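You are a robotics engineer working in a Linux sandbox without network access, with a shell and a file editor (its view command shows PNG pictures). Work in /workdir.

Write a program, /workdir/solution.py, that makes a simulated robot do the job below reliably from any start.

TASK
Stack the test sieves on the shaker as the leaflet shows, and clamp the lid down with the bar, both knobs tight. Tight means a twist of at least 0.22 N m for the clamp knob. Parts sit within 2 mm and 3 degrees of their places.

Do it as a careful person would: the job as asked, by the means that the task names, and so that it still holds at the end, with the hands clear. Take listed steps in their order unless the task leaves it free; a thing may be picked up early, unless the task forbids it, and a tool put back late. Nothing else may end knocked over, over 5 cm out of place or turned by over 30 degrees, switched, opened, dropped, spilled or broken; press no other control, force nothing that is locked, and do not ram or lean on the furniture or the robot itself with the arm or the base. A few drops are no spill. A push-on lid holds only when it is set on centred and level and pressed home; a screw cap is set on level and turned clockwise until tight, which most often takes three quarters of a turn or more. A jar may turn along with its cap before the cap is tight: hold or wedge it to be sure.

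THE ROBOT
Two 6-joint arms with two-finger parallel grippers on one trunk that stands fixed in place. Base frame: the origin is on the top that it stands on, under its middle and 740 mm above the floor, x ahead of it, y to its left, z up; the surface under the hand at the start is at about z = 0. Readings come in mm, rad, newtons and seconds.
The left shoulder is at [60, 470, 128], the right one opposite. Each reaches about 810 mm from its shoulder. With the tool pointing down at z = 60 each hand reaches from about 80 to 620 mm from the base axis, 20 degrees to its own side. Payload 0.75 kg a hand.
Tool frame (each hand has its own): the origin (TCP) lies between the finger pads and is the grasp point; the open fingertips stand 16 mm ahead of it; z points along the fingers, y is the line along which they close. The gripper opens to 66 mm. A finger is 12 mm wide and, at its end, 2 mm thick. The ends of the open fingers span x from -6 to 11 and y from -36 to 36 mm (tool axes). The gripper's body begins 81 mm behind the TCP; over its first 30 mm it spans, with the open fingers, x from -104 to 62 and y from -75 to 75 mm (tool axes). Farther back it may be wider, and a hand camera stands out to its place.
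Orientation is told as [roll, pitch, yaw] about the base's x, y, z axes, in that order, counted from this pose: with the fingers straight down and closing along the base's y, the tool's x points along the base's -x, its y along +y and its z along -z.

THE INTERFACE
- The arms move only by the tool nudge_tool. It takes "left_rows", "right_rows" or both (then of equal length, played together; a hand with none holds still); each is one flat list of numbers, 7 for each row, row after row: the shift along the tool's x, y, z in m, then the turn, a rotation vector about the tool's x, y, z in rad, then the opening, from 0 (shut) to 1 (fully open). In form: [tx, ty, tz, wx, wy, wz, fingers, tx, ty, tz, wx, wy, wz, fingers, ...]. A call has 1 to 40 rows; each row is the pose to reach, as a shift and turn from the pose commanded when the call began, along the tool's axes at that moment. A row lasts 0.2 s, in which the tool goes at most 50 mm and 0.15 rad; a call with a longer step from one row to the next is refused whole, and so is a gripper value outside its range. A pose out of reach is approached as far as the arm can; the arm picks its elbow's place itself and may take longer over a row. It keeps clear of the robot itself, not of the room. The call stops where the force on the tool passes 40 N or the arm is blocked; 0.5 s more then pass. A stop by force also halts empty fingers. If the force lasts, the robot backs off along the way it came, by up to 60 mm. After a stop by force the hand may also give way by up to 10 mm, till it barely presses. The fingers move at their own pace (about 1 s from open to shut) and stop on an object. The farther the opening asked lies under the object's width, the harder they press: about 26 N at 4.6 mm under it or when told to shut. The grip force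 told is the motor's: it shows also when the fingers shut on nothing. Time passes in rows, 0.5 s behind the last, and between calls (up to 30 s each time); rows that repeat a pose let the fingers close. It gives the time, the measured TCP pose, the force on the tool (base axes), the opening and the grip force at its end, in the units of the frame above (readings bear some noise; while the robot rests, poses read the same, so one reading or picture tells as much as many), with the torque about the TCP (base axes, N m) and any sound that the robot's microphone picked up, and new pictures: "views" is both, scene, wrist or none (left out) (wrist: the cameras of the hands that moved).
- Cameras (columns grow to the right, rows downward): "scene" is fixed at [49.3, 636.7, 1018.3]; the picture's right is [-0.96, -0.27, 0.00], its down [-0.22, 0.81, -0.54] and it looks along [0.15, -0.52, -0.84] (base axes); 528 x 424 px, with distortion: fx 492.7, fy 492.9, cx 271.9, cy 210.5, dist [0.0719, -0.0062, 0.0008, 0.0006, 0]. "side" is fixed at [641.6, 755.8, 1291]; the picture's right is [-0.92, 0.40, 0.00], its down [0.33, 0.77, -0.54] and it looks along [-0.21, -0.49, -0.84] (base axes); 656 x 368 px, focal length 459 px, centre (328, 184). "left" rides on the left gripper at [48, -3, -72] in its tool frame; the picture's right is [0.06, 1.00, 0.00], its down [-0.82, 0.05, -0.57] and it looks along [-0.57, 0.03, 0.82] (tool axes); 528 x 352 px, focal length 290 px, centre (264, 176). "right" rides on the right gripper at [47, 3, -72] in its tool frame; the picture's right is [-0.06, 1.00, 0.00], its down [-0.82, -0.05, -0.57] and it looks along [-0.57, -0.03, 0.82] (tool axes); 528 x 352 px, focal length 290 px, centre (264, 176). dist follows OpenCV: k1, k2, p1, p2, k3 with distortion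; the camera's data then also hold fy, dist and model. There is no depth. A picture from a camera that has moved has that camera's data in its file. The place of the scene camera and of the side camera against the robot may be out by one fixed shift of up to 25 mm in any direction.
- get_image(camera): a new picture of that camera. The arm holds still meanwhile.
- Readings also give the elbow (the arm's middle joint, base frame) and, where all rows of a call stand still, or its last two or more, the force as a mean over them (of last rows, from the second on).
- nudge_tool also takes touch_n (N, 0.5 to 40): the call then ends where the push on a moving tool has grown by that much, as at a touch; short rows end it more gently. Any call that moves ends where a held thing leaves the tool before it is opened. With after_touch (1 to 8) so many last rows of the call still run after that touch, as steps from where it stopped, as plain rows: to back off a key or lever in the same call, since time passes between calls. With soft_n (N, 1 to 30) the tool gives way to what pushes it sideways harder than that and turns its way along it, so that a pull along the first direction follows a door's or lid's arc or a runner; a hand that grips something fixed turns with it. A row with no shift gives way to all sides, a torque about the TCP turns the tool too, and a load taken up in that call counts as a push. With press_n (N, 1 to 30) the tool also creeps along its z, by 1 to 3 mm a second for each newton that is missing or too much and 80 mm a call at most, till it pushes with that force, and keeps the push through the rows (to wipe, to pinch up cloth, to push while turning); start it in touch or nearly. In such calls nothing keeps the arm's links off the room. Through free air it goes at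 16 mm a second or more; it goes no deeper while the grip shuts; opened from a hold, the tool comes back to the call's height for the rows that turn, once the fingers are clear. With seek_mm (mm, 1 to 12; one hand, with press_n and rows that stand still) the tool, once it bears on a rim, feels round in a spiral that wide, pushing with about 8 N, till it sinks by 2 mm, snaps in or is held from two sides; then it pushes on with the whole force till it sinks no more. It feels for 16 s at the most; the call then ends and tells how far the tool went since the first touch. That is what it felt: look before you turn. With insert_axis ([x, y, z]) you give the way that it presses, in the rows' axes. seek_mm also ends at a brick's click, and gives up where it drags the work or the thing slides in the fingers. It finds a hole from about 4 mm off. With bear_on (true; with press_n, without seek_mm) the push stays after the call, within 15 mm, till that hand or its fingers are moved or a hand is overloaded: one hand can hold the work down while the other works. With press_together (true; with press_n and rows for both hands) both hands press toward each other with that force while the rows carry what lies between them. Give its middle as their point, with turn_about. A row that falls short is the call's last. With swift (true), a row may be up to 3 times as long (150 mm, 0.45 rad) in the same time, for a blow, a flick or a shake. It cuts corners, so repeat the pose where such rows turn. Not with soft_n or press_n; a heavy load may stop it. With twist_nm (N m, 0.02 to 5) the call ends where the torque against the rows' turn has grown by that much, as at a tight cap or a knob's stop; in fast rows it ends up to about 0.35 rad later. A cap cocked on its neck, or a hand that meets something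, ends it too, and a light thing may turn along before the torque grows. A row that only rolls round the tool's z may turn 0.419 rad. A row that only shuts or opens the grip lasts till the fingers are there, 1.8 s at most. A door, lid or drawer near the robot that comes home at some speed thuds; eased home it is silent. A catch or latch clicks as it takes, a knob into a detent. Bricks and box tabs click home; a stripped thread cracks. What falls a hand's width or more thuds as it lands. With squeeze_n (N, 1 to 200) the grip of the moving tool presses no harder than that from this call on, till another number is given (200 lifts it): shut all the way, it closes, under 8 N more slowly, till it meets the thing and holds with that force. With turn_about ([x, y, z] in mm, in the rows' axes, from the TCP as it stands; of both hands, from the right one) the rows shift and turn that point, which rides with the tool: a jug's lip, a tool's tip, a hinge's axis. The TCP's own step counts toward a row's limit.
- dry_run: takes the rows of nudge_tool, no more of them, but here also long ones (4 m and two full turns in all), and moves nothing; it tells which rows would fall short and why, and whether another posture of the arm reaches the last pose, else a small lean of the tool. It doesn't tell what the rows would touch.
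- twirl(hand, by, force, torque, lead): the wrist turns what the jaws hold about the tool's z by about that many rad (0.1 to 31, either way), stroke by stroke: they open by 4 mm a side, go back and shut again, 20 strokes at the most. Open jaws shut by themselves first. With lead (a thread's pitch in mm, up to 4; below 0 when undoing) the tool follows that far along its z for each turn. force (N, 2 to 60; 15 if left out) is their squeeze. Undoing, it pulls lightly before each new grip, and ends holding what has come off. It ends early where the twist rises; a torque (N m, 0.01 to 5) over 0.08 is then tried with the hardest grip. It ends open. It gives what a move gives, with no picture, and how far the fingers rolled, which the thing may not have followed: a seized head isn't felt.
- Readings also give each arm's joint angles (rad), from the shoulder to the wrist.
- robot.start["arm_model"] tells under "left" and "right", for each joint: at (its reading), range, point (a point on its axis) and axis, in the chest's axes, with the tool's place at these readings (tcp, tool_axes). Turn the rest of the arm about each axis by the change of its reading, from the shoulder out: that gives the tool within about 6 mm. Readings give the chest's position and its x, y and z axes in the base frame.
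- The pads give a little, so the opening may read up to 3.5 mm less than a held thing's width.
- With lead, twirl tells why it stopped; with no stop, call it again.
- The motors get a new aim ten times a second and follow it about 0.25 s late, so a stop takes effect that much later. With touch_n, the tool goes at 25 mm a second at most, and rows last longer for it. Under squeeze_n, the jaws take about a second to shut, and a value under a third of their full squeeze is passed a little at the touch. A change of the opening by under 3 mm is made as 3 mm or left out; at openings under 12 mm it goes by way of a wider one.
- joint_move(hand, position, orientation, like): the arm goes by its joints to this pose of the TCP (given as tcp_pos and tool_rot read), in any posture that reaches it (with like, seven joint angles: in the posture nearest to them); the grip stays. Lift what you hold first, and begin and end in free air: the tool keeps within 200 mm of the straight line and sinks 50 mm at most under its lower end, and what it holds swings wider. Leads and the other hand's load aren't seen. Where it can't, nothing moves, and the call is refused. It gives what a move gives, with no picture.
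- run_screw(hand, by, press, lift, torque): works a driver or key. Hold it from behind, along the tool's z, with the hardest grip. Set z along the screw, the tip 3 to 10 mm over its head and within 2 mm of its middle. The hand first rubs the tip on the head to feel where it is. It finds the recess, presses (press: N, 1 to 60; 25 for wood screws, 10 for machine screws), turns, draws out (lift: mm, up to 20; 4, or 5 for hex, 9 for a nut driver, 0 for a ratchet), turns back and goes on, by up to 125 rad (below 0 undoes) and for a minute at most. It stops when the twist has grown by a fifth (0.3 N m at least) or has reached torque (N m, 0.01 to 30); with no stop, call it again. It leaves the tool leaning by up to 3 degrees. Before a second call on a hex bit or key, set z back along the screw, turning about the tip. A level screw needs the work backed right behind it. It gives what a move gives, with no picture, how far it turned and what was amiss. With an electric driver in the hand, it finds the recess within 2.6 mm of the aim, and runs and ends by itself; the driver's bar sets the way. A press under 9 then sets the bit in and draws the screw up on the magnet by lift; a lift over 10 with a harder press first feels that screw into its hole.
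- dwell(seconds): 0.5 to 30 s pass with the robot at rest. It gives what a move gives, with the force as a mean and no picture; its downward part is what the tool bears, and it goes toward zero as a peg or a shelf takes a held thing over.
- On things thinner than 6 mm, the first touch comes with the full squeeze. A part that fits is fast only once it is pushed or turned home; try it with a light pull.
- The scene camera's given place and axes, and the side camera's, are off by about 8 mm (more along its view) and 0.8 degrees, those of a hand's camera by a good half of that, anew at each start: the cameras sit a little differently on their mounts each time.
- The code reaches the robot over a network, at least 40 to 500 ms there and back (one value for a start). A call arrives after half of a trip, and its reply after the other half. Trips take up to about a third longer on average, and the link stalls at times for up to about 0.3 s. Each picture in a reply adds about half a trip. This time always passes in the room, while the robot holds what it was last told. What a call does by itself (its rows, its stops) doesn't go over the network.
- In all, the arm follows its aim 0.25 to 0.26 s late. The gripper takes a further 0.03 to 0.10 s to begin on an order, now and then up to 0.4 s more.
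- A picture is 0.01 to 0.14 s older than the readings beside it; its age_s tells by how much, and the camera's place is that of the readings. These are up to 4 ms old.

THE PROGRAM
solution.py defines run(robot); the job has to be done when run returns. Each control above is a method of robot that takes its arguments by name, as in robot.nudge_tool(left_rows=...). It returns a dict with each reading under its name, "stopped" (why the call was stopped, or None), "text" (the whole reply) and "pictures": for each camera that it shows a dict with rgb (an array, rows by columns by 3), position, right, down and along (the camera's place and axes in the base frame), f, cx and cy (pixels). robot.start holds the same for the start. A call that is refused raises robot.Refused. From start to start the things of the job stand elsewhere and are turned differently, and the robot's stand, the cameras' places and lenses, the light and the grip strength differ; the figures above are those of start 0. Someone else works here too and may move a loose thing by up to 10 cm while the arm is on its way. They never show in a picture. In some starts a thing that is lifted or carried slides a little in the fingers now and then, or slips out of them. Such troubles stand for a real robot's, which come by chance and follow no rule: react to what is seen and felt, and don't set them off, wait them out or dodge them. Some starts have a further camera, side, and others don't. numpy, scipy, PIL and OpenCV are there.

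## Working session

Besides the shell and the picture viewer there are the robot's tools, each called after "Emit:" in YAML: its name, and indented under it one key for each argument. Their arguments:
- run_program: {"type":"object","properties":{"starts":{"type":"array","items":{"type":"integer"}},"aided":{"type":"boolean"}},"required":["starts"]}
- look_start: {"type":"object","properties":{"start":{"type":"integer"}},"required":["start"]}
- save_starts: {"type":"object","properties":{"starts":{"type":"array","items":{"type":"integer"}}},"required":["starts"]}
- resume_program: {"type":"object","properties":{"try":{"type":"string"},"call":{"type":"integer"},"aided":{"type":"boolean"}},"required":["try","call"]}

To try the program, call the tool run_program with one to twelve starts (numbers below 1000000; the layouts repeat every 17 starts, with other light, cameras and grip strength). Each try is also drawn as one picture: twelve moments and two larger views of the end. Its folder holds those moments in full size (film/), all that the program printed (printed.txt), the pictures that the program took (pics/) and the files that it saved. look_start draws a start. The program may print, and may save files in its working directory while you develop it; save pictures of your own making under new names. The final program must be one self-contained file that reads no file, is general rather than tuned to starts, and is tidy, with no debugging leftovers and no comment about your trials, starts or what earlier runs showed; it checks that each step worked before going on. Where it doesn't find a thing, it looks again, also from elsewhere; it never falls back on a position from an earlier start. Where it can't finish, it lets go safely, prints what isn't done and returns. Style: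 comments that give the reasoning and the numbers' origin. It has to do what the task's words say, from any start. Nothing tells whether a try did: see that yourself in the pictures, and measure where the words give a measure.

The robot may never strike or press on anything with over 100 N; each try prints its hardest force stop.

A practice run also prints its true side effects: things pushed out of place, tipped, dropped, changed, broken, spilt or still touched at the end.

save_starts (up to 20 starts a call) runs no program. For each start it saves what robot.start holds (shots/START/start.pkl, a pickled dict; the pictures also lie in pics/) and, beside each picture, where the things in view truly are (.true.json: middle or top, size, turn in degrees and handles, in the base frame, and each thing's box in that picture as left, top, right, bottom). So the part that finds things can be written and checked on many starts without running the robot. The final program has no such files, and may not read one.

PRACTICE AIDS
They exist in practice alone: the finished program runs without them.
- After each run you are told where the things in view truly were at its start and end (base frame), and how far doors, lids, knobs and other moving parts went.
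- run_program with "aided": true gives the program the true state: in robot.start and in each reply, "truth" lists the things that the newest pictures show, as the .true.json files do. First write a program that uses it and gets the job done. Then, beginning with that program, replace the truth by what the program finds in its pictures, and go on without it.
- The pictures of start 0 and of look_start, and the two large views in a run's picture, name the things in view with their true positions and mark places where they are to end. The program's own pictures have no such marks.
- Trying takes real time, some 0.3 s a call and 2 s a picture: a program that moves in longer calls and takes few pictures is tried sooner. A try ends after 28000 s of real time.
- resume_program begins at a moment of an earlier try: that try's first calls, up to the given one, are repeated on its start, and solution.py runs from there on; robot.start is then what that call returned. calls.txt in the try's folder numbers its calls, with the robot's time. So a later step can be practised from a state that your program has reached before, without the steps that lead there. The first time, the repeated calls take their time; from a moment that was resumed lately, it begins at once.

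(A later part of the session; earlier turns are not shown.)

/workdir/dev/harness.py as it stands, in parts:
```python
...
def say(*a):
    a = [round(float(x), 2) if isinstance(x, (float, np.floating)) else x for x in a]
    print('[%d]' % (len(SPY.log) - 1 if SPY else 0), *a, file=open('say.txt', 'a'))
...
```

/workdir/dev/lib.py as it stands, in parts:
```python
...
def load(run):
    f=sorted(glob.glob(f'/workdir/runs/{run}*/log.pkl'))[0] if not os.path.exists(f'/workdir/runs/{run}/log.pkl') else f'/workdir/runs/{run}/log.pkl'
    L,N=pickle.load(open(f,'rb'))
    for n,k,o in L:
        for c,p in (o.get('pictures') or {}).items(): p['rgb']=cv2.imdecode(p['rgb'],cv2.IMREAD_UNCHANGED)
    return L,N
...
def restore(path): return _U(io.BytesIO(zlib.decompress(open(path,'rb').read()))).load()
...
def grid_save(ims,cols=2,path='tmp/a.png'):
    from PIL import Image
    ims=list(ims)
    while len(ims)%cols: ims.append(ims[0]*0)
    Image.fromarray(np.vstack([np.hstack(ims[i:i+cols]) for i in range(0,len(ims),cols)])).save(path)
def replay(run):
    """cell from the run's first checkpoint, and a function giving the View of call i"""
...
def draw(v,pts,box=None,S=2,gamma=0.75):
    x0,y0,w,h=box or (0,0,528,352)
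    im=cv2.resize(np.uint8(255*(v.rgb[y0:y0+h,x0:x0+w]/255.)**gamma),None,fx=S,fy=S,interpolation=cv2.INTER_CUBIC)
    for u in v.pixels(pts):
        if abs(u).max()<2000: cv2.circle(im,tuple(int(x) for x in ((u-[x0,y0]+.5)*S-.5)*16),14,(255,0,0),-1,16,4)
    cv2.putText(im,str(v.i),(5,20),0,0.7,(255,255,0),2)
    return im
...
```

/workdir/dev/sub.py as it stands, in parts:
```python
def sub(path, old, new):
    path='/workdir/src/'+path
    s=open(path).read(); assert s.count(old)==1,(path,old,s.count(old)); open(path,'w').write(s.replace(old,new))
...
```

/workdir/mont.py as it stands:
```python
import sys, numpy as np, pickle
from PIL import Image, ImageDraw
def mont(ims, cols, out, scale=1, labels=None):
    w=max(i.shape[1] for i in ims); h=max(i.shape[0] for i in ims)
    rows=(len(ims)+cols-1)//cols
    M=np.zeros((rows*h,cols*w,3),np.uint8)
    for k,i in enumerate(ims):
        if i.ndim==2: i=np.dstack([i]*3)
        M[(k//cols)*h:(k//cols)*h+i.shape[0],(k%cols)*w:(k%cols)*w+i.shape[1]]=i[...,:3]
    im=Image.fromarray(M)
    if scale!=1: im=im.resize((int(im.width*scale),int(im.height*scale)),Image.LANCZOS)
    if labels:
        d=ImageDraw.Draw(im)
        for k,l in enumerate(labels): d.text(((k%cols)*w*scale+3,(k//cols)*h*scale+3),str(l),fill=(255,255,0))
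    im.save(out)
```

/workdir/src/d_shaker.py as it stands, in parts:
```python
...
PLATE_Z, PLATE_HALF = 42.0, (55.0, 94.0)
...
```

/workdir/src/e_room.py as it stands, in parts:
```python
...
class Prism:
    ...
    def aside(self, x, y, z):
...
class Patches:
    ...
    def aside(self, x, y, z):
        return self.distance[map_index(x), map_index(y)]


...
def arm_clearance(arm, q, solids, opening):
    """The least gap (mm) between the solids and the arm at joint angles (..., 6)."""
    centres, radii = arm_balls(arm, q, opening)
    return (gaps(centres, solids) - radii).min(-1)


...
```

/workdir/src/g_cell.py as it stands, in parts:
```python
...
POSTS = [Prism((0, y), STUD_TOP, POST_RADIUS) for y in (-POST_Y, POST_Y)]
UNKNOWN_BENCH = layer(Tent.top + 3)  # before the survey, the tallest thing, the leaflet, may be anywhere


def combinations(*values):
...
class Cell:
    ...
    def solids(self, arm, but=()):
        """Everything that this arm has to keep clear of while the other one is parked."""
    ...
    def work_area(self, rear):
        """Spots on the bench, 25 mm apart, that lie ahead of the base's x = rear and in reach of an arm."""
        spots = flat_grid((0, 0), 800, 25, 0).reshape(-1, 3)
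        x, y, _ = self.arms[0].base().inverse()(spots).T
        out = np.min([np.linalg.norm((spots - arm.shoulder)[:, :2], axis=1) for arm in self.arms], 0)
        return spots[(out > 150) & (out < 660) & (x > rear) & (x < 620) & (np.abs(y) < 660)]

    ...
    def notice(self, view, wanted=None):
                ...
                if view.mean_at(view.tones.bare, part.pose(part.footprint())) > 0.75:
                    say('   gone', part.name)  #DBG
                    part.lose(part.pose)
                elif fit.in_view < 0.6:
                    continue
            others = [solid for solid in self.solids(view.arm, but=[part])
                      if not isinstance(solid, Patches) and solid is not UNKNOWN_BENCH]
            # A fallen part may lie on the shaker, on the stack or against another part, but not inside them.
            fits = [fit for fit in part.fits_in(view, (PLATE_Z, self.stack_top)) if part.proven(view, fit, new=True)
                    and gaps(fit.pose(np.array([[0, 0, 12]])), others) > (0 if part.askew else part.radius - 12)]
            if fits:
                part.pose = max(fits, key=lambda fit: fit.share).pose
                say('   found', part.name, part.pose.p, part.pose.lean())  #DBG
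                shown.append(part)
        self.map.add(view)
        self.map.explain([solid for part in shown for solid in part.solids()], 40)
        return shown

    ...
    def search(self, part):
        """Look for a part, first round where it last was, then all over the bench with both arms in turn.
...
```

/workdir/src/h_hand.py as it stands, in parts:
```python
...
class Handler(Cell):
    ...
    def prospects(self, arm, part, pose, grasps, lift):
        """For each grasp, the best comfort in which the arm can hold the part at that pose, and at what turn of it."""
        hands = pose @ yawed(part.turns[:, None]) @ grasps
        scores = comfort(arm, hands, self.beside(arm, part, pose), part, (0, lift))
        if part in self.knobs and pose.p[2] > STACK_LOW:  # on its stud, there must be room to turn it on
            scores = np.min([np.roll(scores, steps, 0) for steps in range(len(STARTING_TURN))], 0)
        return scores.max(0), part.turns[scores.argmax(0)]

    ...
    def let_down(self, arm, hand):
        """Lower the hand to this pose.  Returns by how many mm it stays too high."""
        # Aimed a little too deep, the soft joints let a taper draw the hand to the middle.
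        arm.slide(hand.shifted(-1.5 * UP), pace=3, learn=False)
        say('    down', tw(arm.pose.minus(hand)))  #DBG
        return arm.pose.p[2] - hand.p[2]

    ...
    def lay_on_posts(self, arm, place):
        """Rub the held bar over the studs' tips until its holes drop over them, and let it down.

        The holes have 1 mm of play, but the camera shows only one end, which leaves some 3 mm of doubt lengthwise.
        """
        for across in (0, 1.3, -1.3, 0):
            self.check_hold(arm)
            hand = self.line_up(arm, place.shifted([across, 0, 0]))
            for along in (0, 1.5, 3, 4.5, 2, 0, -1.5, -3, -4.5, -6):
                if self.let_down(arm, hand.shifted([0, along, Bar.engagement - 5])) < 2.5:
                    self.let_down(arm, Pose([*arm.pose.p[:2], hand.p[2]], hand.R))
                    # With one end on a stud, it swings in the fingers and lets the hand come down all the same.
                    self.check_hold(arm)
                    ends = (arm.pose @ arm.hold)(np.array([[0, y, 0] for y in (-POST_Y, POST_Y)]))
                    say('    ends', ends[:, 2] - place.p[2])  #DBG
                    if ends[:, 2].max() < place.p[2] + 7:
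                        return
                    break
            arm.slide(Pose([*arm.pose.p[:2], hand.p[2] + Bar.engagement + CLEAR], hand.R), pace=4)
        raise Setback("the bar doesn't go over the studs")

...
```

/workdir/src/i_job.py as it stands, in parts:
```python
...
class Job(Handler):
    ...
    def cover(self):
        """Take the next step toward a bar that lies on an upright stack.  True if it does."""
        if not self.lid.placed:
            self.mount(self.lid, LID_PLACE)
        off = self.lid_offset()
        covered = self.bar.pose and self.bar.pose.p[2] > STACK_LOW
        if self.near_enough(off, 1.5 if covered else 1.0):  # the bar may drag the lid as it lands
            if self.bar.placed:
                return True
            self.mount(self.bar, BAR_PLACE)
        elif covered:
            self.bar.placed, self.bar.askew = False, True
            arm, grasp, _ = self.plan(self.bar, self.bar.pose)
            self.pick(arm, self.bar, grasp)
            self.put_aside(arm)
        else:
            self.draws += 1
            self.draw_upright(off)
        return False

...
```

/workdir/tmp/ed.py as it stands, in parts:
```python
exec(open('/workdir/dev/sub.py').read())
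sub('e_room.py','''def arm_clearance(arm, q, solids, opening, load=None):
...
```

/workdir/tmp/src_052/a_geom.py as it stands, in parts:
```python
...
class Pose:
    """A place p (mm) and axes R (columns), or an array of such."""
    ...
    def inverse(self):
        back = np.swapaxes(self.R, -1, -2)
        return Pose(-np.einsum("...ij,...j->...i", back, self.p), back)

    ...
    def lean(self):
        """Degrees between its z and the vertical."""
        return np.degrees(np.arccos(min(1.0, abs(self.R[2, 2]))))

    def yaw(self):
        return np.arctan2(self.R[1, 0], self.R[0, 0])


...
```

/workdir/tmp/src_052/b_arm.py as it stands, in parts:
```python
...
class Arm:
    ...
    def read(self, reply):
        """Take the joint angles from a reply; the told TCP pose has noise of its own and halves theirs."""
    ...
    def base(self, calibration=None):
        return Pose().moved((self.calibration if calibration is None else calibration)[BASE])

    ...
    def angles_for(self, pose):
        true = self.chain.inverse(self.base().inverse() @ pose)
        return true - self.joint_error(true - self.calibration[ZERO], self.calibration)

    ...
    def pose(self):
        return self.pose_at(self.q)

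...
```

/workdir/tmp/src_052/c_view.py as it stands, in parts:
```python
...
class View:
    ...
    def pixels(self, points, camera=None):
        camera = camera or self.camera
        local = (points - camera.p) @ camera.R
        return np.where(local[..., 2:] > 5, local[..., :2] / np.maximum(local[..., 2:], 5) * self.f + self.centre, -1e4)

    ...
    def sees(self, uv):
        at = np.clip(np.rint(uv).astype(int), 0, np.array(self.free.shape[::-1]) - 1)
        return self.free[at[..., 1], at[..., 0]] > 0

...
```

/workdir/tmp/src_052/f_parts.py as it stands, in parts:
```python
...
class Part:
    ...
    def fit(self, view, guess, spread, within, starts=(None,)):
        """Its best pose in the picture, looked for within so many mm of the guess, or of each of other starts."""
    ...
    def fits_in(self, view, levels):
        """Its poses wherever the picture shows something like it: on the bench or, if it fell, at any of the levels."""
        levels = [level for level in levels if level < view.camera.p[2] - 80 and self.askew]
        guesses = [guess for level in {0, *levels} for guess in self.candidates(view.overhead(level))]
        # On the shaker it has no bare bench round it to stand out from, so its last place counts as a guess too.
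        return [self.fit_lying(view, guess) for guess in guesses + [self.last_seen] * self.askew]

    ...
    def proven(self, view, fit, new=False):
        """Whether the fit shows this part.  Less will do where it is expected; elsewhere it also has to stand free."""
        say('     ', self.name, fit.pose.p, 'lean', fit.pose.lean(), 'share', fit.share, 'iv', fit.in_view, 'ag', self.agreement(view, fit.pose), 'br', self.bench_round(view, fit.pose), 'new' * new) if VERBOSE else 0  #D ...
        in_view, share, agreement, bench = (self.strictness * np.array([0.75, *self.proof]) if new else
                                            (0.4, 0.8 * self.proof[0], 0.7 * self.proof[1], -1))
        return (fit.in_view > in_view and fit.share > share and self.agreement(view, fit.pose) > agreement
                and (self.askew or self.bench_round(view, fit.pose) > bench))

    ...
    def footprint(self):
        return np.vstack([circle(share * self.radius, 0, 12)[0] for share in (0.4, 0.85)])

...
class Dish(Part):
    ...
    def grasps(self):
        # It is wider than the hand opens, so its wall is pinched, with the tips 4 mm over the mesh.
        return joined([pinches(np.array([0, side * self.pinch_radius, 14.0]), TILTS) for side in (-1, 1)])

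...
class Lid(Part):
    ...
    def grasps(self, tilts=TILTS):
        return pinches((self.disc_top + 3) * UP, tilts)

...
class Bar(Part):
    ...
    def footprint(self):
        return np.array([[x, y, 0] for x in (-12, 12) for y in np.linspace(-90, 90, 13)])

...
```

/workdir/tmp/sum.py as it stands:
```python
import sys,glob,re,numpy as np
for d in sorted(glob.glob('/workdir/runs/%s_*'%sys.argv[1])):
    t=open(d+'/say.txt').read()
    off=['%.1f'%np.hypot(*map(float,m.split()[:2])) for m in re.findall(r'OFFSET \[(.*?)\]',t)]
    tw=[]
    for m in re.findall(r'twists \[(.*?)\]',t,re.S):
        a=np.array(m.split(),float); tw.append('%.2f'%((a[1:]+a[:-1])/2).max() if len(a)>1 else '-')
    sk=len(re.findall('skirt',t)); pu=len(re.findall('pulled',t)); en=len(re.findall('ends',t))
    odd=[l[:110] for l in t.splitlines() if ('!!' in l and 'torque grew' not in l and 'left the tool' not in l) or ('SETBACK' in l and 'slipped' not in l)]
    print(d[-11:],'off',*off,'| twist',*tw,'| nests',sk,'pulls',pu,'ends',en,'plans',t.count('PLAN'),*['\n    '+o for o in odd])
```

Emit:
run_program:
  starts: [87,88,89,91,92,93]

```text
start 87: the program ran to its end; ended at 1889 s after 705 calls; force stops 0; side effects: none; picture: runs/053_start87/film.png
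truly, at the start (base frame, mm): sieve pan middle [449.0, 21.0, 14.0], turned 161.0 degrees; test sieve middle [302.0, 279.0, 14.0], turned 101.0 degrees; test sieve middle [180.0, -358.0, 14.0], turned -108.0 degrees; test sieve middle [458.0, 207.0, 14.0], turned 101.0 degrees; test sieve middle [152.0, -218.0, 14.0], turned -154.0 degrees; test sieve middle [195.0, 87.0, 14.0], turned 102.0 degrees; test sieve middle [104.0, 293.0, 14.0], turned -173.0 degrees; sieve lid middle [120.0, -30.0, 13.0], turned -156.0 degrees; clamp bar middle [344.0, -368.0, 6.0], turned -72.0 degrees; clamp knob middle [212.0, 391.0, 10.0], turned 74.0 degrees; clamp knob middle [420.0, 433.0, 10.0], turned -52.0 degrees; bar rest middle [463.0, -230.0, 7.0], turned -90.0 degrees; leaflet middle [645.0, -77.0, 133.0], turned -83.0 degrees
truly, at the end (base frame, mm): sieve pan middle [328.0, 20.0, 56.0], turned -120.0 degrees; test sieve middle [327.0, 20.0, 76.0], turned 22.0 degrees; test sieve middle [328.0, 20.0, 96.0], turned 68.0 degrees; test sieve middle [328.0, 20.0, 116.0], turned -131.0 degrees; test sieve middle [328.0, 19.0, 136.0], turned 36.0 degrees; test sieve middle [328.0, 20.0, 156.0], turned 173.0 degrees; test sieve middle [328.0, 19.0, 176.0], turned -1.0 degrees; sieve lid middle [329.0, 19.0, 195.0], turned 134.0 degrees; clamp bar middle [328.0, 21.0, 214.0], turned -90.0 degrees; clamp knob middle [328.0, -58.0, 230.0], turned 159.0 degrees; clamp knob middle [328.0, 98.0, 230.0], turned 96.0 degrees; bar rest middle [463.0, -230.0, 7.0], turned -90.0 degrees; sealed pellet jar middle [658.0, -540.0, 63.0], turned -85.0 degrees
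the yellow sieve is not where it was; trying again
The sieves are stacked and the lid is clamped.

start 88: the program ran to its end; ended at 1777 s after 750 calls; force stops 0; side effects: none; picture: runs/053_start88/film.png
truly, at the start (base frame, mm): sieve pan middle [363.0, -58.0, 14.0], turned 179.0 degrees; test sieve middle [105.0, 158.0, 14.0], turned 76.0 degrees; test sieve middle [165.0, 38.0, 14.0], turned 121.0 degrees; test sieve middle [572.0, 511.0, 14.0], turned -66.0 degrees; test sieve middle [168.0, -248.0, 14.0], turned 142.0 degrees; test sieve middle [336.0, 530.0, 14.0], turned -56.0 degrees; test sieve middle [383.0, 332.0, 14.0], turned 1.0 degrees; sieve lid middle [289.0, -177.0, 13.0], turned 7.0 degrees; clamp bar middle [473.0, -171.0, 20.0], turned -91.0 degrees; clamp knob middle [217.0, 400.0, 10.0], turned -13.0 degrees; clamp knob middle [279.0, 305.0, 10.0], turned -73.0 degrees; bar rest middle [473.0, -171.0, 7.0], turned -91.0 degrees; leaflet middle [666.0, 137.0, 133.0], turned -88.0 degrees
truly, at the end (base frame, mm): sieve pan middle [328.0, 120.0, 56.0], turned -161.0 degrees; test sieve middle [328.0, 120.0, 76.0], turned 56.0 degrees; test sieve middle [328.0, 120.0, 96.0], turned 83.0 degrees; test sieve middle [328.0, 121.0, 116.0], turned -17.0 degrees; test sieve middle [327.0, 120.0, 136.0], turned 51.0 degrees; test sieve middle [328.0, 120.0, 156.0], turned -75.0 degrees; test sieve middle [328.0, 120.0, 176.0], turned 31.0 degrees; sieve lid middle [328.0, 120.0, 195.0], turned 6.0 degrees; clamp bar middle [328.0, 121.0, 214.0], turned 90.0 degrees; clamp knob middle [328.0, 198.0, 230.0], turned 68.0 degrees; clamp knob middle [328.0, 42.0, 230.0], turned 87.0 degrees; sealed pellet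 jar middle [638.0, -540.0, 63.0], turned -84.0 degrees; sealed pellet jar middle [658.0, -440.0, 63.0], turned -85.0 degrees
the bar slipped out of the fingers; trying again
The sieves are stacked and the lid is clamped.

start 89: the program ran to its end; ended at 1579 s after 643 calls; force stops 0; side effects: none; picture: runs/053_start89/film.png
truly, at the start (base frame, mm): sieve pan middle [337.0, -286.0, 14.0], turned -18.0 degrees; test sieve middle [212.0, -231.0, 14.0], turned -34.0 degrees; test sieve middle [246.0, -419.0, 14.0], turned 56.0 degrees; test sieve middle [412.0, 279.0, 14.0], turned 84.0 degrees; test sieve middle [153.0, 18.0, 14.0], turned 163.0 degrees; test sieve middle [275.0, 331.0, 14.0], turned -90.0 degrees; test sieve middle [401.0, 133.0, 14.0], turned 176.0 degrees; sieve lid middle [360.0, -454.0, 13.0], turned 176.0 degrees; clamp bar middle [563.0, -396.0, 8.0], turned -13.0 degrees; clamp knob middle [547.0, 240.0, 10.0], turned 179.0 degrees; clamp knob middle [476.0, -44.0, 10.0], turned 6.0 degrees; bar rest middle [476.0, -389.0, 7.0], turned -70.0 degrees
truly, at the end (base frame, mm): sieve pan middle [328.0, -80.0, 56.0], turned 112.0 degrees; test sieve middle [328.0, -80.0, 76.0], turned 156.0 degrees; test sieve middle [328.0, -80.0, 96.0], turned 61.0 degrees; test sieve middle [328.0, -80.0, 116.0], turned 144.0 degrees; test sieve middle [327.0, -80.0, 136.0], turned -157.0 degrees; test sieve middle [327.0, -79.0, 156.0], turned 81.0 degrees; test sieve middle [327.0, -80.0, 176.0], turned -107.0 degrees; sieve lid middle [327.0, -80.0, 195.0], turned 26.0 degrees; clamp bar middle [328.0, -80.0, 214.0], turned -90.0 degrees; clamp knob middle [328.0, -2.0, 230.0], turned 147.0 degrees; clamp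 knob middle [328.0, -158.0, 230.0], turned -14.0 degrees; bar rest middle [476.0, -389.0, 7.0], turned -70.0 degrees
the yellow sieve slipped out of the fingers; trying again
The sieves are stacked and the lid is clamped.

start 91: the program ran to its end; ended at 1747 s after 688 calls; force stops 0; side effects: none; picture: runs/053_start91/film.png
truly, at the start (base frame, mm): sieve pan middle [326.0, -92.0, 14.0], turned -7.0 degrees; test sieve middle [121.0, 187.0, 14.0], turned -135.0 degrees; test sieve middle [283.0, -346.0, 14.0], turned -19.0 degrees; test sieve middle [469.0, 453.0, 14.0], turned -65.0 degrees; test sieve middle [190.0, -34.0, 14.0], turned 72.0 degrees; test sieve middle [268.0, 366.0, 14.0], turned 76.0 degrees; test sieve middle [482.0, 36.0, 14.0], turned -11.0 degrees; sieve lid middle [319.0, -211.0, 13.0], turned -81.0 degrees; clamp bar middle [519.0, -221.0, 9.0], turned -42.0 degrees; clamp knob middle [457.0, 554.0, 10.0], turned 4.0 degrees; clamp knob middle [169.0, 318.0, 10.0], turned 83.0 degrees; bar rest middle [478.0, -172.0, 7.0], turned -99.0 degrees; leaflet middle [646.0, 122.0, 133.0], turned -91.0 degrees
truly, at the end (base frame, mm): sieve pan middle [328.0, 119.0, 56.0], turned 42.0 degrees; test sieve middle [327.0, 120.0, 76.0], turned 15.0 degrees; test sieve middle [327.0, 120.0, 96.0], turned -159.0 degrees; test sieve middle [328.0, 120.0, 116.0], turned 24.0 degrees; test sieve middle [328.0, 120.0, 136.0], turned 51.0 degrees; test sieve middle [328.0, 120.0, 156.0], turned 128.0 degrees; test sieve middle [328.0, 120.0, 176.0], turned 28.0 degrees; sieve lid middle [328.0, 120.0, 195.0], turned -81.0 degrees; clamp bar middle [328.0, 119.0, 214.0], turned 90.0 degrees; clamp knob middle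 [328.0, 198.0, 230.0], turned 75.0 degrees; clamp knob middle [328.0, 42.0, 230.0], turned -147.0 degrees; sealed pellet jar middle [638.0, -540.0, 63.0], turned -84.0 degrees; sealed pellet jar middle [658.0, -440.0, 63.0], turned -85.0 degrees
The sieves are stacked and the lid is clamped.

start 92: the program ran to its end; ended at 1826 s after 690 calls; force stops 0; side effects: none; picture: runs/053_start92/film.png
truly, at the start (base frame, mm): sieve pan middle [145.0, 49.0, 14.0], turned -13.0 degrees; test sieve middle [159.0, 223.0, 14.0], turned 103.0 degrees; test sieve middle [127.0, -159.0, 14.0], turned 76.0 degrees; test sieve middle [394.0, 426.0, 14.0], turned -19.0 degrees; test sieve middle [323.0, -135.0, 14.0], turned 6.0 degrees; test sieve middle [239.0, 446.0, 14.0], turned 114.0 degrees; test sieve middle [451.0, 280.0, 14.0], turned -85.0 degrees; sieve lid middle [424.0, -288.0, 13.0], turned 5.0 degrees; clamp bar middle [575.0, -222.0, 6.0], turned 63.0 degrees; clamp knob middle [467.0, 77.0, 10.0], turned 53.0 degrees; clamp knob middle [339.0, 302.0, 10.0], turned -7.0 degrees; bar rest middle [463.0, -130.0, 7.0], turned -90.0 degrees
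truly, at the end (base frame, mm): sieve pan middle [328.0, 121.0, 56.0], turned 148.0 degrees; test sieve middle [327.0, 121.0, 76.0], turned -78.0 degrees; test sieve middle [328.0, 121.0, 96.0], turned -24.0 degrees; test sieve middle [328.0, 120.0, 116.0], turned -119.0 degrees; test sieve middle [328.0, 120.0, 136.0], turned -103.0 degrees; test sieve middle [328.0, 120.0, 156.0], turned 125.0 degrees; test sieve middle [328.0, 120.0, 176.0], turned -45.0 degrees; sieve lid middle [328.0, 120.0, 195.0], turned 24.0 degrees; clamp bar middle [327.0, 121.0, 214.0], turned -90.0 degrees; clamp knob middle [328.0, 42.0, 230.0], turned 44.0 degrees; clamp knob middle [328.0, 198.0, 230.0], turned 85.0 degrees; sealed pellet jar middle [638.0, -540.0, 63.0], turned -84.0 degrees; sealed pellet jar middle [658.0, -440.0, 63.0], turned -85.0 degrees
The sieves are stacked and the lid is clamped.

start 93: the program ran to its end; ended at 1658 s after 627 calls; force stops 0; side effects: none; picture: runs/053_start93/film.png
truly, at the start (base frame, mm): sieve pan middle [234.0, -182.0, 14.0], turned -1.0 degrees; test sieve middle [68.0, 146.0, 14.0], turned -173.0 degrees; test sieve middle [185.0, -295.0, 14.0], turned -156.0 degrees; test sieve middle [395.0, 206.0, 14.0], turned 3.0 degrees; test sieve middle [110.0, -132.0, 14.0], turned -85.0 degrees; test sieve middle [206.0, 386.0, 14.0], turned -62.0 degrees; test sieve middle [202.0, 153.0, 14.0], turned -4.0 degrees; sieve lid middle [230.0, -415.0, 13.0], turned -10.0 degrees; clamp bar middle [408.0, -216.0, 15.0], turned -95.0 degrees; clamp knob middle [405.0, -57.0, 10.0], turned 40.0 degrees; clamp knob middle [309.0, 239.0, 10.0], turned 85.0 degrees; bar rest middle [417.0, -330.0, 7.0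], turned -93.0 degrees; leaflet middle [592.0, -99.0, 133.0], turned -93.0 degrees
truly, at the end (base frame, mm): sieve pan middle [278.0, -29.0, 56.0], turned 148.0 degrees; test sieve middle [278.0, -30.0, 76.0], turned -174.0 degrees; test sieve middle [278.0, -29.0, 96.0], turned 154.0 degrees; test sieve middle [278.0, -30.0, 116.0], turned 35.0 degrees; test sieve middle [278.0, -30.0, 136.0], turned -64.0 degrees; test sieve middle [278.0, -30.0, 156.0], turned 77.0 degrees; test sieve middle [278.0, -30.0, 176.0], turned 46.0 degrees; sieve lid middle [279.0, -30.0, 195.0], turned -120.0 degrees; clamp bar middle [278.0, -29.0, 214.0], turned 90.0 degrees; clamp knob middle [278.0, -108.0, 230.0], turned -140.0 degrees; clamp knob middle [278.0, 48.0, 230.0], turned 155.0 degrees; bar rest middle [417.0, -330.0, 7.0], turned -93.0 degrees; sealed pellet jar middle [608.0, -590.0, 63.0], turned -85.0 degrees; sealed pellet jar middle [588.0, -690.0, 63.0], turned -84.0 degrees
the blue sieve is not where it was; trying again
neither arm can bring the bar to its place; trying again
The sieves are stacked and the lid is clamped.
```

```bash
cd /workdir && python tmp/sum.py 053; grep -h "route" runs/053_*/say.txt | grep -v "route 18 \[" | cut -c1-150; grep -v "share.*iv" runs/053_start93/say.txt | grep -B8 -A25 "neither arm" | cut -c1-200
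```

```text
053_start87 off 1.2 0.8 1.5 1.7 | twist 0.47 0.42 0.46 0.44 | nests 9 pulls 4 ends 1 plans 13 
    [144] SETBACK the yellow sieve is not where it was
053_start88 off 0.7 0.3 0.1 | twist 0.42 0.44 0.49 0.47 | nests 8 pulls 2 ends 1 plans 15
053_start89 off 1.0 0.7 0.8 | twist 0.46 0.43 0.45 0.48 | nests 9 pulls 2 ends 1 plans 12
053_start91 off 0.4 0.8 0.2 | twist 0.43 0.48 0.48 0.43 | nests 8 pulls 2 ends 1 plans 13
053_start92 off 0.4 0.2 0.2 | twist 0.45 0.47 0.48 0.44 | nests 8 pulls 2 ends 1 plans 13
053_start93 off 0.3 0.6 0.6 | twist 0.44 0.47 0.51 0.49 | nests 8 pulls 2 ends 1 plans 12 
    [171] SETBACK the blue sieve is not where it was 
    [297] SETBACK neither arm can bring the bar to its place
[151]    route 18 False
[151]    route 16 False
[151]    route 14 False
[151]    route 12 [[-14, -490, 76], [-46, -194, 103], [-110, -107, 125], [-83, 15, 137], [-39, 1, 130]]
[132]    route 18 False
[132]    route 16 False
[132]    route 14 False
[132]    route 12 [[-193, -319, 73], [-144, -142, 81], [-125, -12, 136], [-92, 13, 137], [-40, 2, 130]]
[288]     over [ 0.29  0.   12.63  0.16 -0.01 -0.03]
[289]     down [ 0.51  0.26  0.68  0.16 -0.22 -0.19]
[290]   hold  [59. 59.] w 22.6 [-0.01  0.    0.03  0.03 -0.31  0.06] share 0.86
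[290]     skirt [0.62 0.22 0.66] 0.8
[290]     off [0.62 0.22 0.66]
[293]   inspect lid [ 0.34 -0.   -0.3  -0.99  0.26  0.  ] share 0.93 scores 88.27 86.33
[293] checkpoint set the lid on 293
[297] OFFSET [ 0.21 -0.26  0.  ] abs [ 0.19 -0.22 -1.38] share 0.85 eye [ 14.73   5.61 430.66]
[297] SETBACK neither arm can bring the bar to its place
[312]    found bar [ 130.37 -188.21   13.04] 0.56
[312] PLAN bar 23.37 23.37 right tilt 0 to [  0.   0. 208.]
[315]   pick bar [-0.1   2.64 -4.93 -5.27  0.3   0.11] [ 130.27 -185.58    8.11]
[316]    at [-0.03  0.61  0.29  0.1  -0.14 -0.16]
[317]   pick bar [ 0.07 -0.37  0.76  0.21  0.12 -0.03] [ 130.34 -185.94    8.86]
[319]    at [-0.12 -0.13 -0.96 -0.04  0.08  0.  ]
[320]    width 29.4 33.1
[322]   hold  [67. 69.] w 29.4 [-0.29  0.05  0.09  0.01 -0.21 -0.02] share 0.88
[322]   bring 10.0 [1.08 0.49 0.88 0.05 1.79 2.66]
[322]    route 18 [[131, -182, 66], [106, -133, 74], [139, -70, 92], [106, -42, 180], [47, -35, 263], [17, -24, 274], [0, -3, 256]]
[329]   hold  [76. 77.] w 29.4 [-0.19 -0.06 -0.13  0.06  0.1   0.08] share 0.98
[334]     over [ 0.02 -0.2  24.65 -0.1  -0.09  0.12]
[335]     down [-0.02 -1.16  0.03 -0.04  0.11  0.05]
[336]     down [ 0.23  0.08  0.41  0.24 -0.11  0.02]
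[337]   hold  [74. 72.] w 29.4 [-0.08 -0.01  0.05  0.07  0.04  0.02] share 0.91
[337]     ends [-0.02  0.77]
[340]   inspect bar [ 0.1  -1.3  -0.65  0.6   0.36  0.06] share 0.94 scores 88.52 85.74
[345] OFFSET [0.56 0.3  0.  ] abs [ 0.46 -0.23 -0.25] share 0.52 eye [ 14.63   3.69 433.6 ]
[345] checkpoint lay the bar over the lid 345
[345] PLAN knob 24.12 24.12 left tilt 0 to [  0.  78. 228.]
[349]   pick knob [-0.48 -1.74  1.   -0.   -0.03 -0.  ] [ 31.4  267.81   0.37]
[351]    at [ 0.29 -0.18  1.29  0.01 -0.06  0.02]
[352]   pick knob [-0.06 -0.11  0.33 -0.01 -0.01 -0.  ] [ 31.33 267.69   0.7 ]
[353]    at [-0.09 -0.55 -0.31  0.12  0.04  0.02]
[354]    width 34.7 33.1
```

```bash
cd /workdir && python - <<'EOF'
import glob,re,numpy as np
for d in sorted(glob.glob('runs/04[345]_*')+glob.glob('runs/05[13]_*')):
    L=[l for l in open(d+'/say.txt') if re.search(r'OFFSET|drawn|inspect bar|ends|down \[',l)]
    i=max(k for k,l in enumerate(L) if 'inspect bar' in l) if any('inspect bar' in l for l in L) else None
    if i is None: continue
    v=lambda l:np.array(re.search(r'\[([-\d. ]+)\]',l[l.index(']')+1:]).group(1).split(),float)
    before=v([l for l in L[:i] if 'OFFSET' in l][-1])[:2]; after=[v(l)[:2] for l in L[i:] if 'OFFSET' in l]
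    dn=[v(l) for l in L[:i] if 'down' in l][-2:]
    en=v([l for l in L[:i] if 'ends' in l][-1])
    print(d[5:],before,'drag',(after[0]-before).round(1),'then',(after[-1]-after[0]).round(1),'down',dn[0][:3],dn[1][:3],'ends',en, 'drawn' if any('drawn' in l for l in L) else '')
EOF
grep -v "share.*iv" runs/053_start87/say.txt | sed -n '/set the lid on/,/knob on/p' | cut -c1-170
```

```text
043_start63 [ 0.86 -0.07] drag [ 0.4 -0.3] then [0. 0.] down [-0.61  0.42 -1.05] [0.09 0.48 0.93] ends [0.85 1.16] drawn
043_start64 [-0.46  0.43] drag [ 0.  -0.2] then [0. 0.] down [ 0.32  0.07 -1.19] [-0.67  0.49  0.34] ends [0.39 0.18] 
043_start66 [-0.54 -0.82] drag [0.4 0.2] then [0. 0.] down [ 1.33 -3.23  1.93] [-0.51 -0.56  2.6 ] ends [3.86 1.74] 
043_start67 [-0.71  0.34] drag [ 0.  -0.1] then [0. 0.] down [ 0.45 -0.68 -2.27] [-0.26  0.39  1.16] ends [1.24 1.15] 
043_start68 [0.61 0.02] drag [-0.5 -0.7] then [0. 0.] down [ 0.97  0.02 -3.54] [-0.12  0.24  1.45] ends [1.09 1.21] drawn
043_start69 [-0.43  0.16] drag [ 0.  -0.8] then [0. 0.] down [-0.22 -0.75 -1.42] [-0.12  0.08  1.18] ends [1.5  0.92] 
044_start70 [0.29 0.53] drag [-0.6 -0.4] then [0. 0.] down [ 0.41 -0.44 -1.52] [0.2  0.08 0.59] ends [0.9  0.08] 
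044_start71 [ 0.2  -0.14] drag [ 0.1 -0.1] then [0. 0.] down [ 0.29  0.42 -0.87] [0.42 0.43 1.  ] ends [0.71 1.4 ] 
044_start72 [-0.34  0.53] drag [ 0.1 -0.1] then [0. 0.] down [ 0.63  0.12 -3.41] [-0.02 -0.07  0.25] ends [0.32 0.12] 
044_start73 [0.46 0.34] drag [ 0.4 -0.7] then [0. 0.] down [-0.44 -1.76  1.02] [ 0.08 -0.05  0.87] ends [ 1.49 -0.35] 
044_start74 [-0.36  0.6 ] drag [-0.  -0.2] then [0. 0.] down [-0.51  1.4   1.42] [-0.31  1.    0.73] ends [1.4  0.06] 
044_start75 [-0.   0.6] drag [ 0.3 -0.1] then [0. 0.] down [-0.14  0.36 -0.53] [ 0.08  0.08 -0.45] ends [-0.27 -0.59] 
045_start77 [-0.47  0.53] drag [ 0.3 -0.5] then [0. 0.] down [-0.98  1.12  2.08] [0.15 0.58 0.64] ends [1.27 0.08] 
045_start78 [ 0.35 -0.1 ] drag [0.2 0.3] then [0. 0.] down [-0.01  1.2   2.43] [ 0.26 -0.03 -0.83] ends [-1.29 -0.4 ] 
045_start79 [-0.46  0.23] drag [ 0.1 -0.3] then [0. 0.] down [ 0.5  -0.76 -1.2 ] [0.45 0.   0.97] ends [1.18 0.78] drawn
045_start82 [ 0.15 -0.22] drag [-0.6 -0.4] then [0. 0.] down [ 0.16 -0.69 -1.96] [-0.82 -1.03  0.5 ] ends [0.85 0.33] 
045_start90 [-0.01  0.7 ] drag [-0.6 -0.6] then [0. 0.] down [ 1.03 -0.8  -2.92] [-0.06 -0.18 -0.07] ends [-0.69  0.29] 
051_start80 [-0.48 -0.01] drag [ 0.3 -0.4] then [0. 0.] down [ 0.78  0.56 -2.87] [0.12 1.32 0.16] ends [ 0.9  -0.26] 
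051_start81 [0.41 0.  ] drag [-0.  -0.8] then [0. 0.] down [ 0.1   0.35 -1.05] [-0.87  0.12  0.65] ends [0.77 0.51] 
051_start83 [ 0.13 -0.74] drag [-0.7  0.8] then [0. 0.] down [ 0.44  0.   -3.  ] [-0.51  0.37  0.75] ends [0.7  0.81] 
051_start84 [-0.37 -0.03] drag [-0.2 -1. ] then [0. 0.] down [ 0.63 -0.09 -3.35] [0.53 0.25 0.92] ends [1.1  0.83] 
051_start85 [-0.33 -0.4 ] drag [-0.  -0.5] then [0. 0.] down [ 1.04 -0.49 -1.35] [-0.55  0.04  0.9 ] ends [0.44 1.44] drawn
051_start86 [0.17 0.57] drag [-0.  -0.2] then [0. 0.] down [ 0.43 -0.47  0.16] [0.13 0.04 1.19] ends [1.24 0.62] drawn
053_start87 [ 0.63 -0.45] drag [ 0.3 -0.7] then [ 0.  -0.2] down [ 0.41  0.04 -4.37] [0.07 0.38 1.08] ends [0.81 1.29] drawn
053_start88 [-0.56  0.47] drag [ 0.2 -0.5] then [0.4 0. ] down [-0.22 -0.49 -0.76] [-0.08 -0.12  0.43] ends [ 1.29 -0.16] 
053_start89 [-0.97  0.02] drag [ 0.4 -0.4] then [-0.1  0. ] down [ 0.3  -0.55 -2.05] [-0.18 -0.44  0.47] ends [0.14 0.83] 
053_start91 [ 0.34 -0.09] drag [-0.2 -0.7] then [-0.3  0.7] down [-0.37  0.6  -0.25] [ 0.28 -0.1   0.22] ends [-0.21  0.67] 
053_start92 [-0.05  0.42] drag [ 0.2 -0.3] then [ 0.  -0.3] down [-0.33  0.33  0.15] [-0.29  0.82  0.84] ends [1.02 0.72] 
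053_start93 [ 0.21 -0.26] drag [0.4 0.6] then [ 0.1 -0.3] down [-0.02 -1.16  0.03] [0.23 0.08 0.41] ends [-0.02  0.77] 
[314] checkpoint set the lid on 314
[319] OFFSET [-0.2   1.15  0.  ] abs [-0.61  2.59  0.04] share 0.95 eye [ 11.17  -5.17 434.49]
[319] PLAN lid 22.18 22.18 left tilt 10 to [ -0.2    1.15 182.  ]
[322]   pick lid [ 0.07  0.05 -0.8   0.48  0.96 -0.  ] [ -0.13   1.2  181.2 ]
[324]    at [ 0.55  0.13 -0.4   0.11 -0.01 -0.  ]
[325]   pick lid [ 0.88 -0.38  1.05  0.05 -0.45  0.  ] [  0.76   0.82 182.26]
[328]    at [ 0.86 -0.34 -2.21  0.07 -0.01  0.  ]
[329]    width 22.6 29.6
[334]   drawn [-0.13 -0.15  0.61 -0.14 -0.01 -0.18]
[339] OFFSET [ 0.63 -0.45  0.  ] abs [ 1.27  0.2  -0.85] share 0.91 eye [ 13.82  -3.51 433.4 ]
[339] PLAN bar 18.53 18.53 right tilt 20 to [  0.   0. 208.]
[343]   pick bar [-1.04  1.68  2.7   0.62  3.7   0.31] [  16.65 -387.29    1.12]
[344]    at [-0.33  0.29  0.13  0.05  0.11 -0.03]
[345]   pick bar [ 0.32 -0.3  -0.25 -0.21 -0.18 -0.01] [  16.97 -387.59    0.87]
[347]    at [ 0.55 -0.54 -0.11  0.02 -0.28  0.2 ]
[348]    width 29.6 30.0
[350]   hold  [54. 55.] w 29.6 [-0.75  0.26  0.16 -0.07 -0.32 -0.03] share 1.0
[350]   bring 9.12 [1.   0.53 0.86 0.18 1.48 2.54]
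[350]    route 18 [[19, -394, 62], [157, -237, 77], [59, -43, 247], [6, -20, 274], [0, -6, 259]]
[355]   hold  [56. 56.] w 29.6 [-0.33 -0.02  0.19 -0.05 -0.07  0.01] share 1.0
[361]     over [-0.98 -0.14 25.5  -0.18  0.11 -0.03]
[362]     down [ 0.41  0.04 -4.37 -0.19  0.1  -0.17]
[363]     down [ 0.07  0.38  1.08  0.18 -0.1   0.03]
[364]   hold  [52. 53.] w 29.6 [-0.26 -0.02 -0.04  0.   -0.01 -0.01] share 0.95
[364]     ends [0.81 1.29]
[367]   inspect bar [ 0.51  0.61  0.84  0.25 -0.15  0.05] share 0.93 scores 92.25 90.82
[371] OFFSET [ 0.95 -1.16  0.  ] abs [ 1.29 -1.04 -0.59] share 0.52 eye [ 14.56  -5.69 429.39]
[371] checkpoint lay the bar over the lid 371
[371] PLAN knob 24.18 24.18 left tilt 0 to [  0.  78. 228.]
[375]   pick knob [ 1.53 -2.16  0.98  0.02  0.01  0.  ] [ 92.52 413.31   0.19]
[376]    at [ 0.73 -0.06 -0.75  0.08  0.21  0.05]
[377]   pick knob [ 0.17  0.15  0.89  0.02 -0.04 -0.  ] [ 92.69 413.46   1.08]
[378]    at [ 0.28  0.02 -0.36  0.06  0.16  0.03]
[379]    width 34.8 30.6
[381]   hold  [66. 66.] w 34.8 [ 0.06 -0.09 -0.01 -0.01 -0.11  0.02] share 1.0
[381]   bring 10.18 [ 0.95  0.37  0.98 -0.01  1.78 -2.18]
[381]    route 18 [[93, 413, 67], [118, 185, 74], [26, 104, 270], [0, 78, 267]]
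[385]   hold  [60. 60.] w 34.8 [ 0.13 -0.03 -0.21 -0.01  0.18  0.01] share 0.82
[387]     over [ 0.31  0.18  8.69 -0.06 -0.07 -0.04]
[388]     down [-0.8   0.38  1.65 -0.38 -0.29 -0.04]
[389]    start [0. 0. 0.] [-0.45  0.36  0.15]
[390]    pulled: rise 0.25
[393] checkpoint knob on 393
```

```bash
cd /workdir && python - <<'EOF'
exec(open('dev/lib.py').read())
for k in sorted(glob.glob('runs/053_start93/ckpt_*.z'),key=lambda s:int(s.split('_')[-1][:-2]))[:9]:
    c=restore(k); b=c.bar; print(k,b.pose.p,b.pose.lean(),np.degrees(b.pose.yaw()),b.askew)
c=restore('runs/053_start93/ckpt_293.z'); b=c.bar
for a in c.arms:
    g=b.grasps(); print(a.name,c.prospects(a,b,b.pose,g,65)[0])
    h=b.pose@g[0]; q=a.angles_for(h); print(np.degrees(q),[(round(float(arm_clearance(a,q,[s],b.opening)),1),type(s).__name__) for s in c.solids(a,but=[b]) if arm_clearance(a,q,[s],b.opening)<15])
EOF
grep "bar" runs/053_start93/say.txt | head -40 | cut -c1-170
```

```text
runs/053_start93/ckpt_90.z [466.61 177.51  11.76] 5.230229065470146 0.9120718740825431 False
runs/053_start93/ckpt_113.z [466.61 177.51  11.76] 5.230229065470146 0.9120718740825431 False
runs/053_start93/ckpt_141.z [466.61 177.51  11.76] 5.230229065470146 0.9120718740825431 False
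runs/053_start93/ckpt_164.z [466.61 177.51  11.76] 5.230229065470146 0.9120718740825431 False
runs/053_start93/ckpt_197.z [466.61 177.51  11.76] 5.230229065470146 0.9120718740825431 False
runs/053_start93/ckpt_220.z [466.61 177.51  11.76] 5.230229065470146 0.9120718740825431 False
runs/053_start93/ckpt_244.z [466.61 177.51  11.76] 5.230229065470146 0.9120718740825431 False
runs/053_start93/ckpt_268.z [466.61 177.51  11.76] 5.230229065470146 0.9120718740825431 False
runs/053_start93/ckpt_293.z [466.61 177.51  11.76] 5.230229065470146 0.9120718740825431 False
left [-104.53 -104.53 -104.53 -104.53 -104.53 -104.53 -104.53]
[nan nan nan nan nan nan] []
right [-104.53 -104.53 -104.53 -104.53 -104.53 -104.53 -104.53]
[nan nan nan nan nan nan] []
[31]       bar [ 138.06 -106.8     2.12] lean 2.62 share 0.63 iv 0.63 ag 0.7 br 0.86 new
[31]       bar [466.61 177.51  11.76] lean 5.23 share 0.88 iv 1.0 ag 0.51 br 0.82 new
[31]    found bar [466.61 177.51  11.76] 5.23
[31]       bar [466.61 177.51   7.  ] lean 0.0 share 0.0 iv 0.0 ag 0.0 br 0.0 
[62]       bar [466.61 177.51   7.  ] lean 0.0 share 0.0 iv 0.0 ag 0.0 br 0.0 
[62]       bar [466.61 177.51   7.  ] lean 0.0 share 0.0 iv 0.0 ag 0.0 br 0.0 
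[62]       bar [466.61 177.51   7.  ] lean 0.0 share 0.0 iv 0.0 ag 0.0 br 0.0 
[62]       bar [466.61 177.51   7.  ] lean 0.0 share 0.0 iv 0.0 ag 0.0 br 0.0 
[62]       bar [466.61 177.51   7.  ] lean 0.0 share 0.0 iv 0.0 ag 0.0 br 0.0 
[62]       bar [466.61 177.51   7.  ] lean 0.0 share 0.0 iv 0.0 ag 0.0 br 0.0 
[65]       bar [466.61 177.51   7.  ] lean 0.0 share 0.0 iv 0.0 ag 0.0 br 0.0 
[67]       bar [466.61 177.51   7.  ] lean 0.0 share 0.0 iv 0.0 ag 0.0 br 0.0 
[70]       bar [466.61 177.51   7.  ] lean 0.0 share 0.0 iv 0.0 ag 0.0 br 0.0 
[94]       bar [466.61 177.51   7.  ] lean 0.0 share 0.0 iv 0.0 ag 0.0 br 0.0 
[97]       bar [466.61 177.51   7.  ] lean 0.0 share 0.0 iv 0.0 ag 0.0 br 0.0 
[118]       bar [466.61 177.51   7.  ] lean 0.0 share 0.0 iv 0.0 ag 0.0 br 0.0 
[122]       bar [466.61 177.51   7.  ] lean 0.0 share 0.0 iv 0.0 ag 0.0 br 0.0 
[147]       bar [466.61 177.51   7.  ] lean 0.0 share 0.0 iv 0.0 ag 0.0 br 0.0 
[149]       bar [466.61 177.51   7.  ] lean 0.0 share 0.0 iv 0.0 ag 0.0 br 0.0 
[168]       bar [466.61 177.51   7.  ] lean 0.0 share 0.0 iv 0.0 ag 0.0 br 0.0 
[171]       bar [466.61 177.51   7.  ] lean 0.0 share 0.0 iv 0.0 ag 0.0 br 0.0 
[174]       bar [466.61 177.51   7.  ] lean 0.0 share 0.0 iv 0.0 ag 0.0 br 0.0 
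[177]       bar [466.61 177.51   7.  ] lean 0.0 share 0.0 iv 0.0 ag 0.0 br 0.0 
[179]       bar [466.61 177.51   7.  ] lean 0.0 share 0.0 iv 0.0 ag 0.0 br 0.0 
[201]       bar [466.61 177.51   7.  ] lean 0.0 share 0.0 iv 0.0 ag 0.0 br 0.0 
[203]       bar [466.61 177.51   7.  ] lean 0.0 share 0.0 iv 0.0 ag 0.0 br 0.0 
[224]       bar [466.61 177.51   7.  ] lean 0.0 share 0.0 iv 0.0 ag 0.0 br 0.0 
[226]       bar [466.61 177.51   7.  ] lean 0.0 share 0.0 iv 0.0 ag 0.0 br 0.0 
[248]       bar [466.61 177.51   7.  ] lean 0.0 share 0.0 iv 0.0 ag 0.0 br 0.0 
[250]       bar [466.61 177.51   7.  ] lean 0.0 share 0.0 iv 0.0 ag 0.0 br 0.0 
[272]       bar [466.61 177.51   7.  ] lean 0.0 share 0.0 iv 0.0 ag 0.0 br 0.0 
[274]       bar [466.61 177.51   7.  ] lean 0.0 share 0.0 iv 0.0 ag 0.0 br 0.0 
[297] SETBACK neither arm can bring the bar to its place
[301]       bar [470.42 112.04   2.38] lean 8.88 share 0.67 iv 1.0 ag 0.34 br 0.48 new
[305]       bar [465.69 158.69  10.24] lean 1.54 share 0.8 iv 0.68 ag 0.6 br 0.86 new
[310]       bar [ 131.21 -217.81   -0.9 ] lean 3.11 share 0.64 iv 0.67 ag 0.0 br 0.47 new
[312]       bar [ 130.37 -188.21   13.04] lean 0.56 share 0.81 iv 0.77 ag 1.0 br 0.92 new
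[312]    found bar [ 130.37 -188.21   13.04] 0.56
[312] PLAN bar 23.37 23.37 right tilt 0 to [  0.   0. 208.]
[315]       bar [ 130.27 -185.58    8.11] lean 5.84 share 0.97 iv 0.64 ag 1.0 br 1.0 
```

```bash
cd /workdir && python - <<'EOF'
exec(open('dev/lib.py').read())
c,L,N,view=replay('053_start93')
ims=[]
for i in range(20,32):
    if 'pictures' in L[i][2] and L[i][2]['pictures']:
        v=view(i); uv=v.pixels(c.bar.pose.p)
        if v.sees(uv[None])[0]: ims.append(draw(v,c.bar.pose(c.bar.footprint()),S=1.2))
grid_save(ims[:4])
EOF
```

```text
(no output)
```

View /workdir/tmp/a.png

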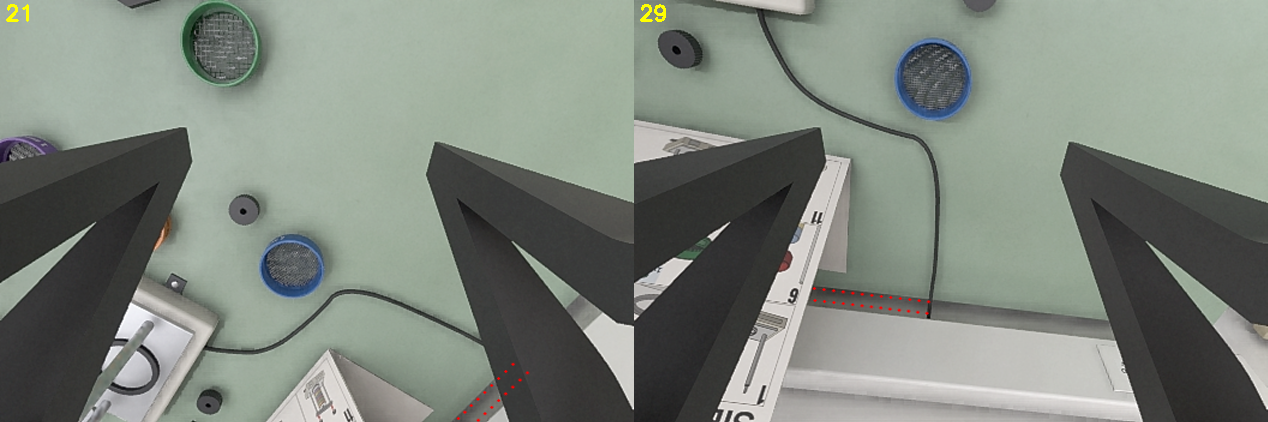

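```bash
cd /workdir && python - <<'EOF'
exec(open('/workdir/dev/sub.py').read())
sub('g_cell.py','''the leaflet, may be anywhere
''','''the leaflet, may be anywhere
FAR = 670.0  # no hand takes anything farther ahead of the base; beyond it are the wall and its shadows
''')
sub('g_cell.py','''(x > rear) & (x < 620) &''','''(x > rear) & (x < FAR - 50) &''')
sub('g_cell.py','''            fits = [fit for fit in part.fits_in(view, (PLATE_Z, self.stack_top)) if part.proven(view, fit, new=True)
''','''            fits = [fit for fit in part.fits_in(view, (PLATE_Z, self.stack_top)) if part.proven(view, fit, new=True)
                    and (view.arm.base().inverse() @ fit.pose).p[0] < FAR
''')
sub('h_hand.py','''                    self.let_down(arm, Pose([*arm.pose.p[:2], hand.p[2]], hand.R))
''','''                    # Only just down: pressed on the lid, it would drag the stack aside.
                    self.let_down(arm, Pose([*arm.pose.p[:2], hand.p[2] + 2.5], hand.R))
''')
sub('i_job.py','''1.5 if covered else 1.0''','''1.4 if covered else 1.0''')
EOF
./build.py dev
```

```text
dev 2334 lines
```

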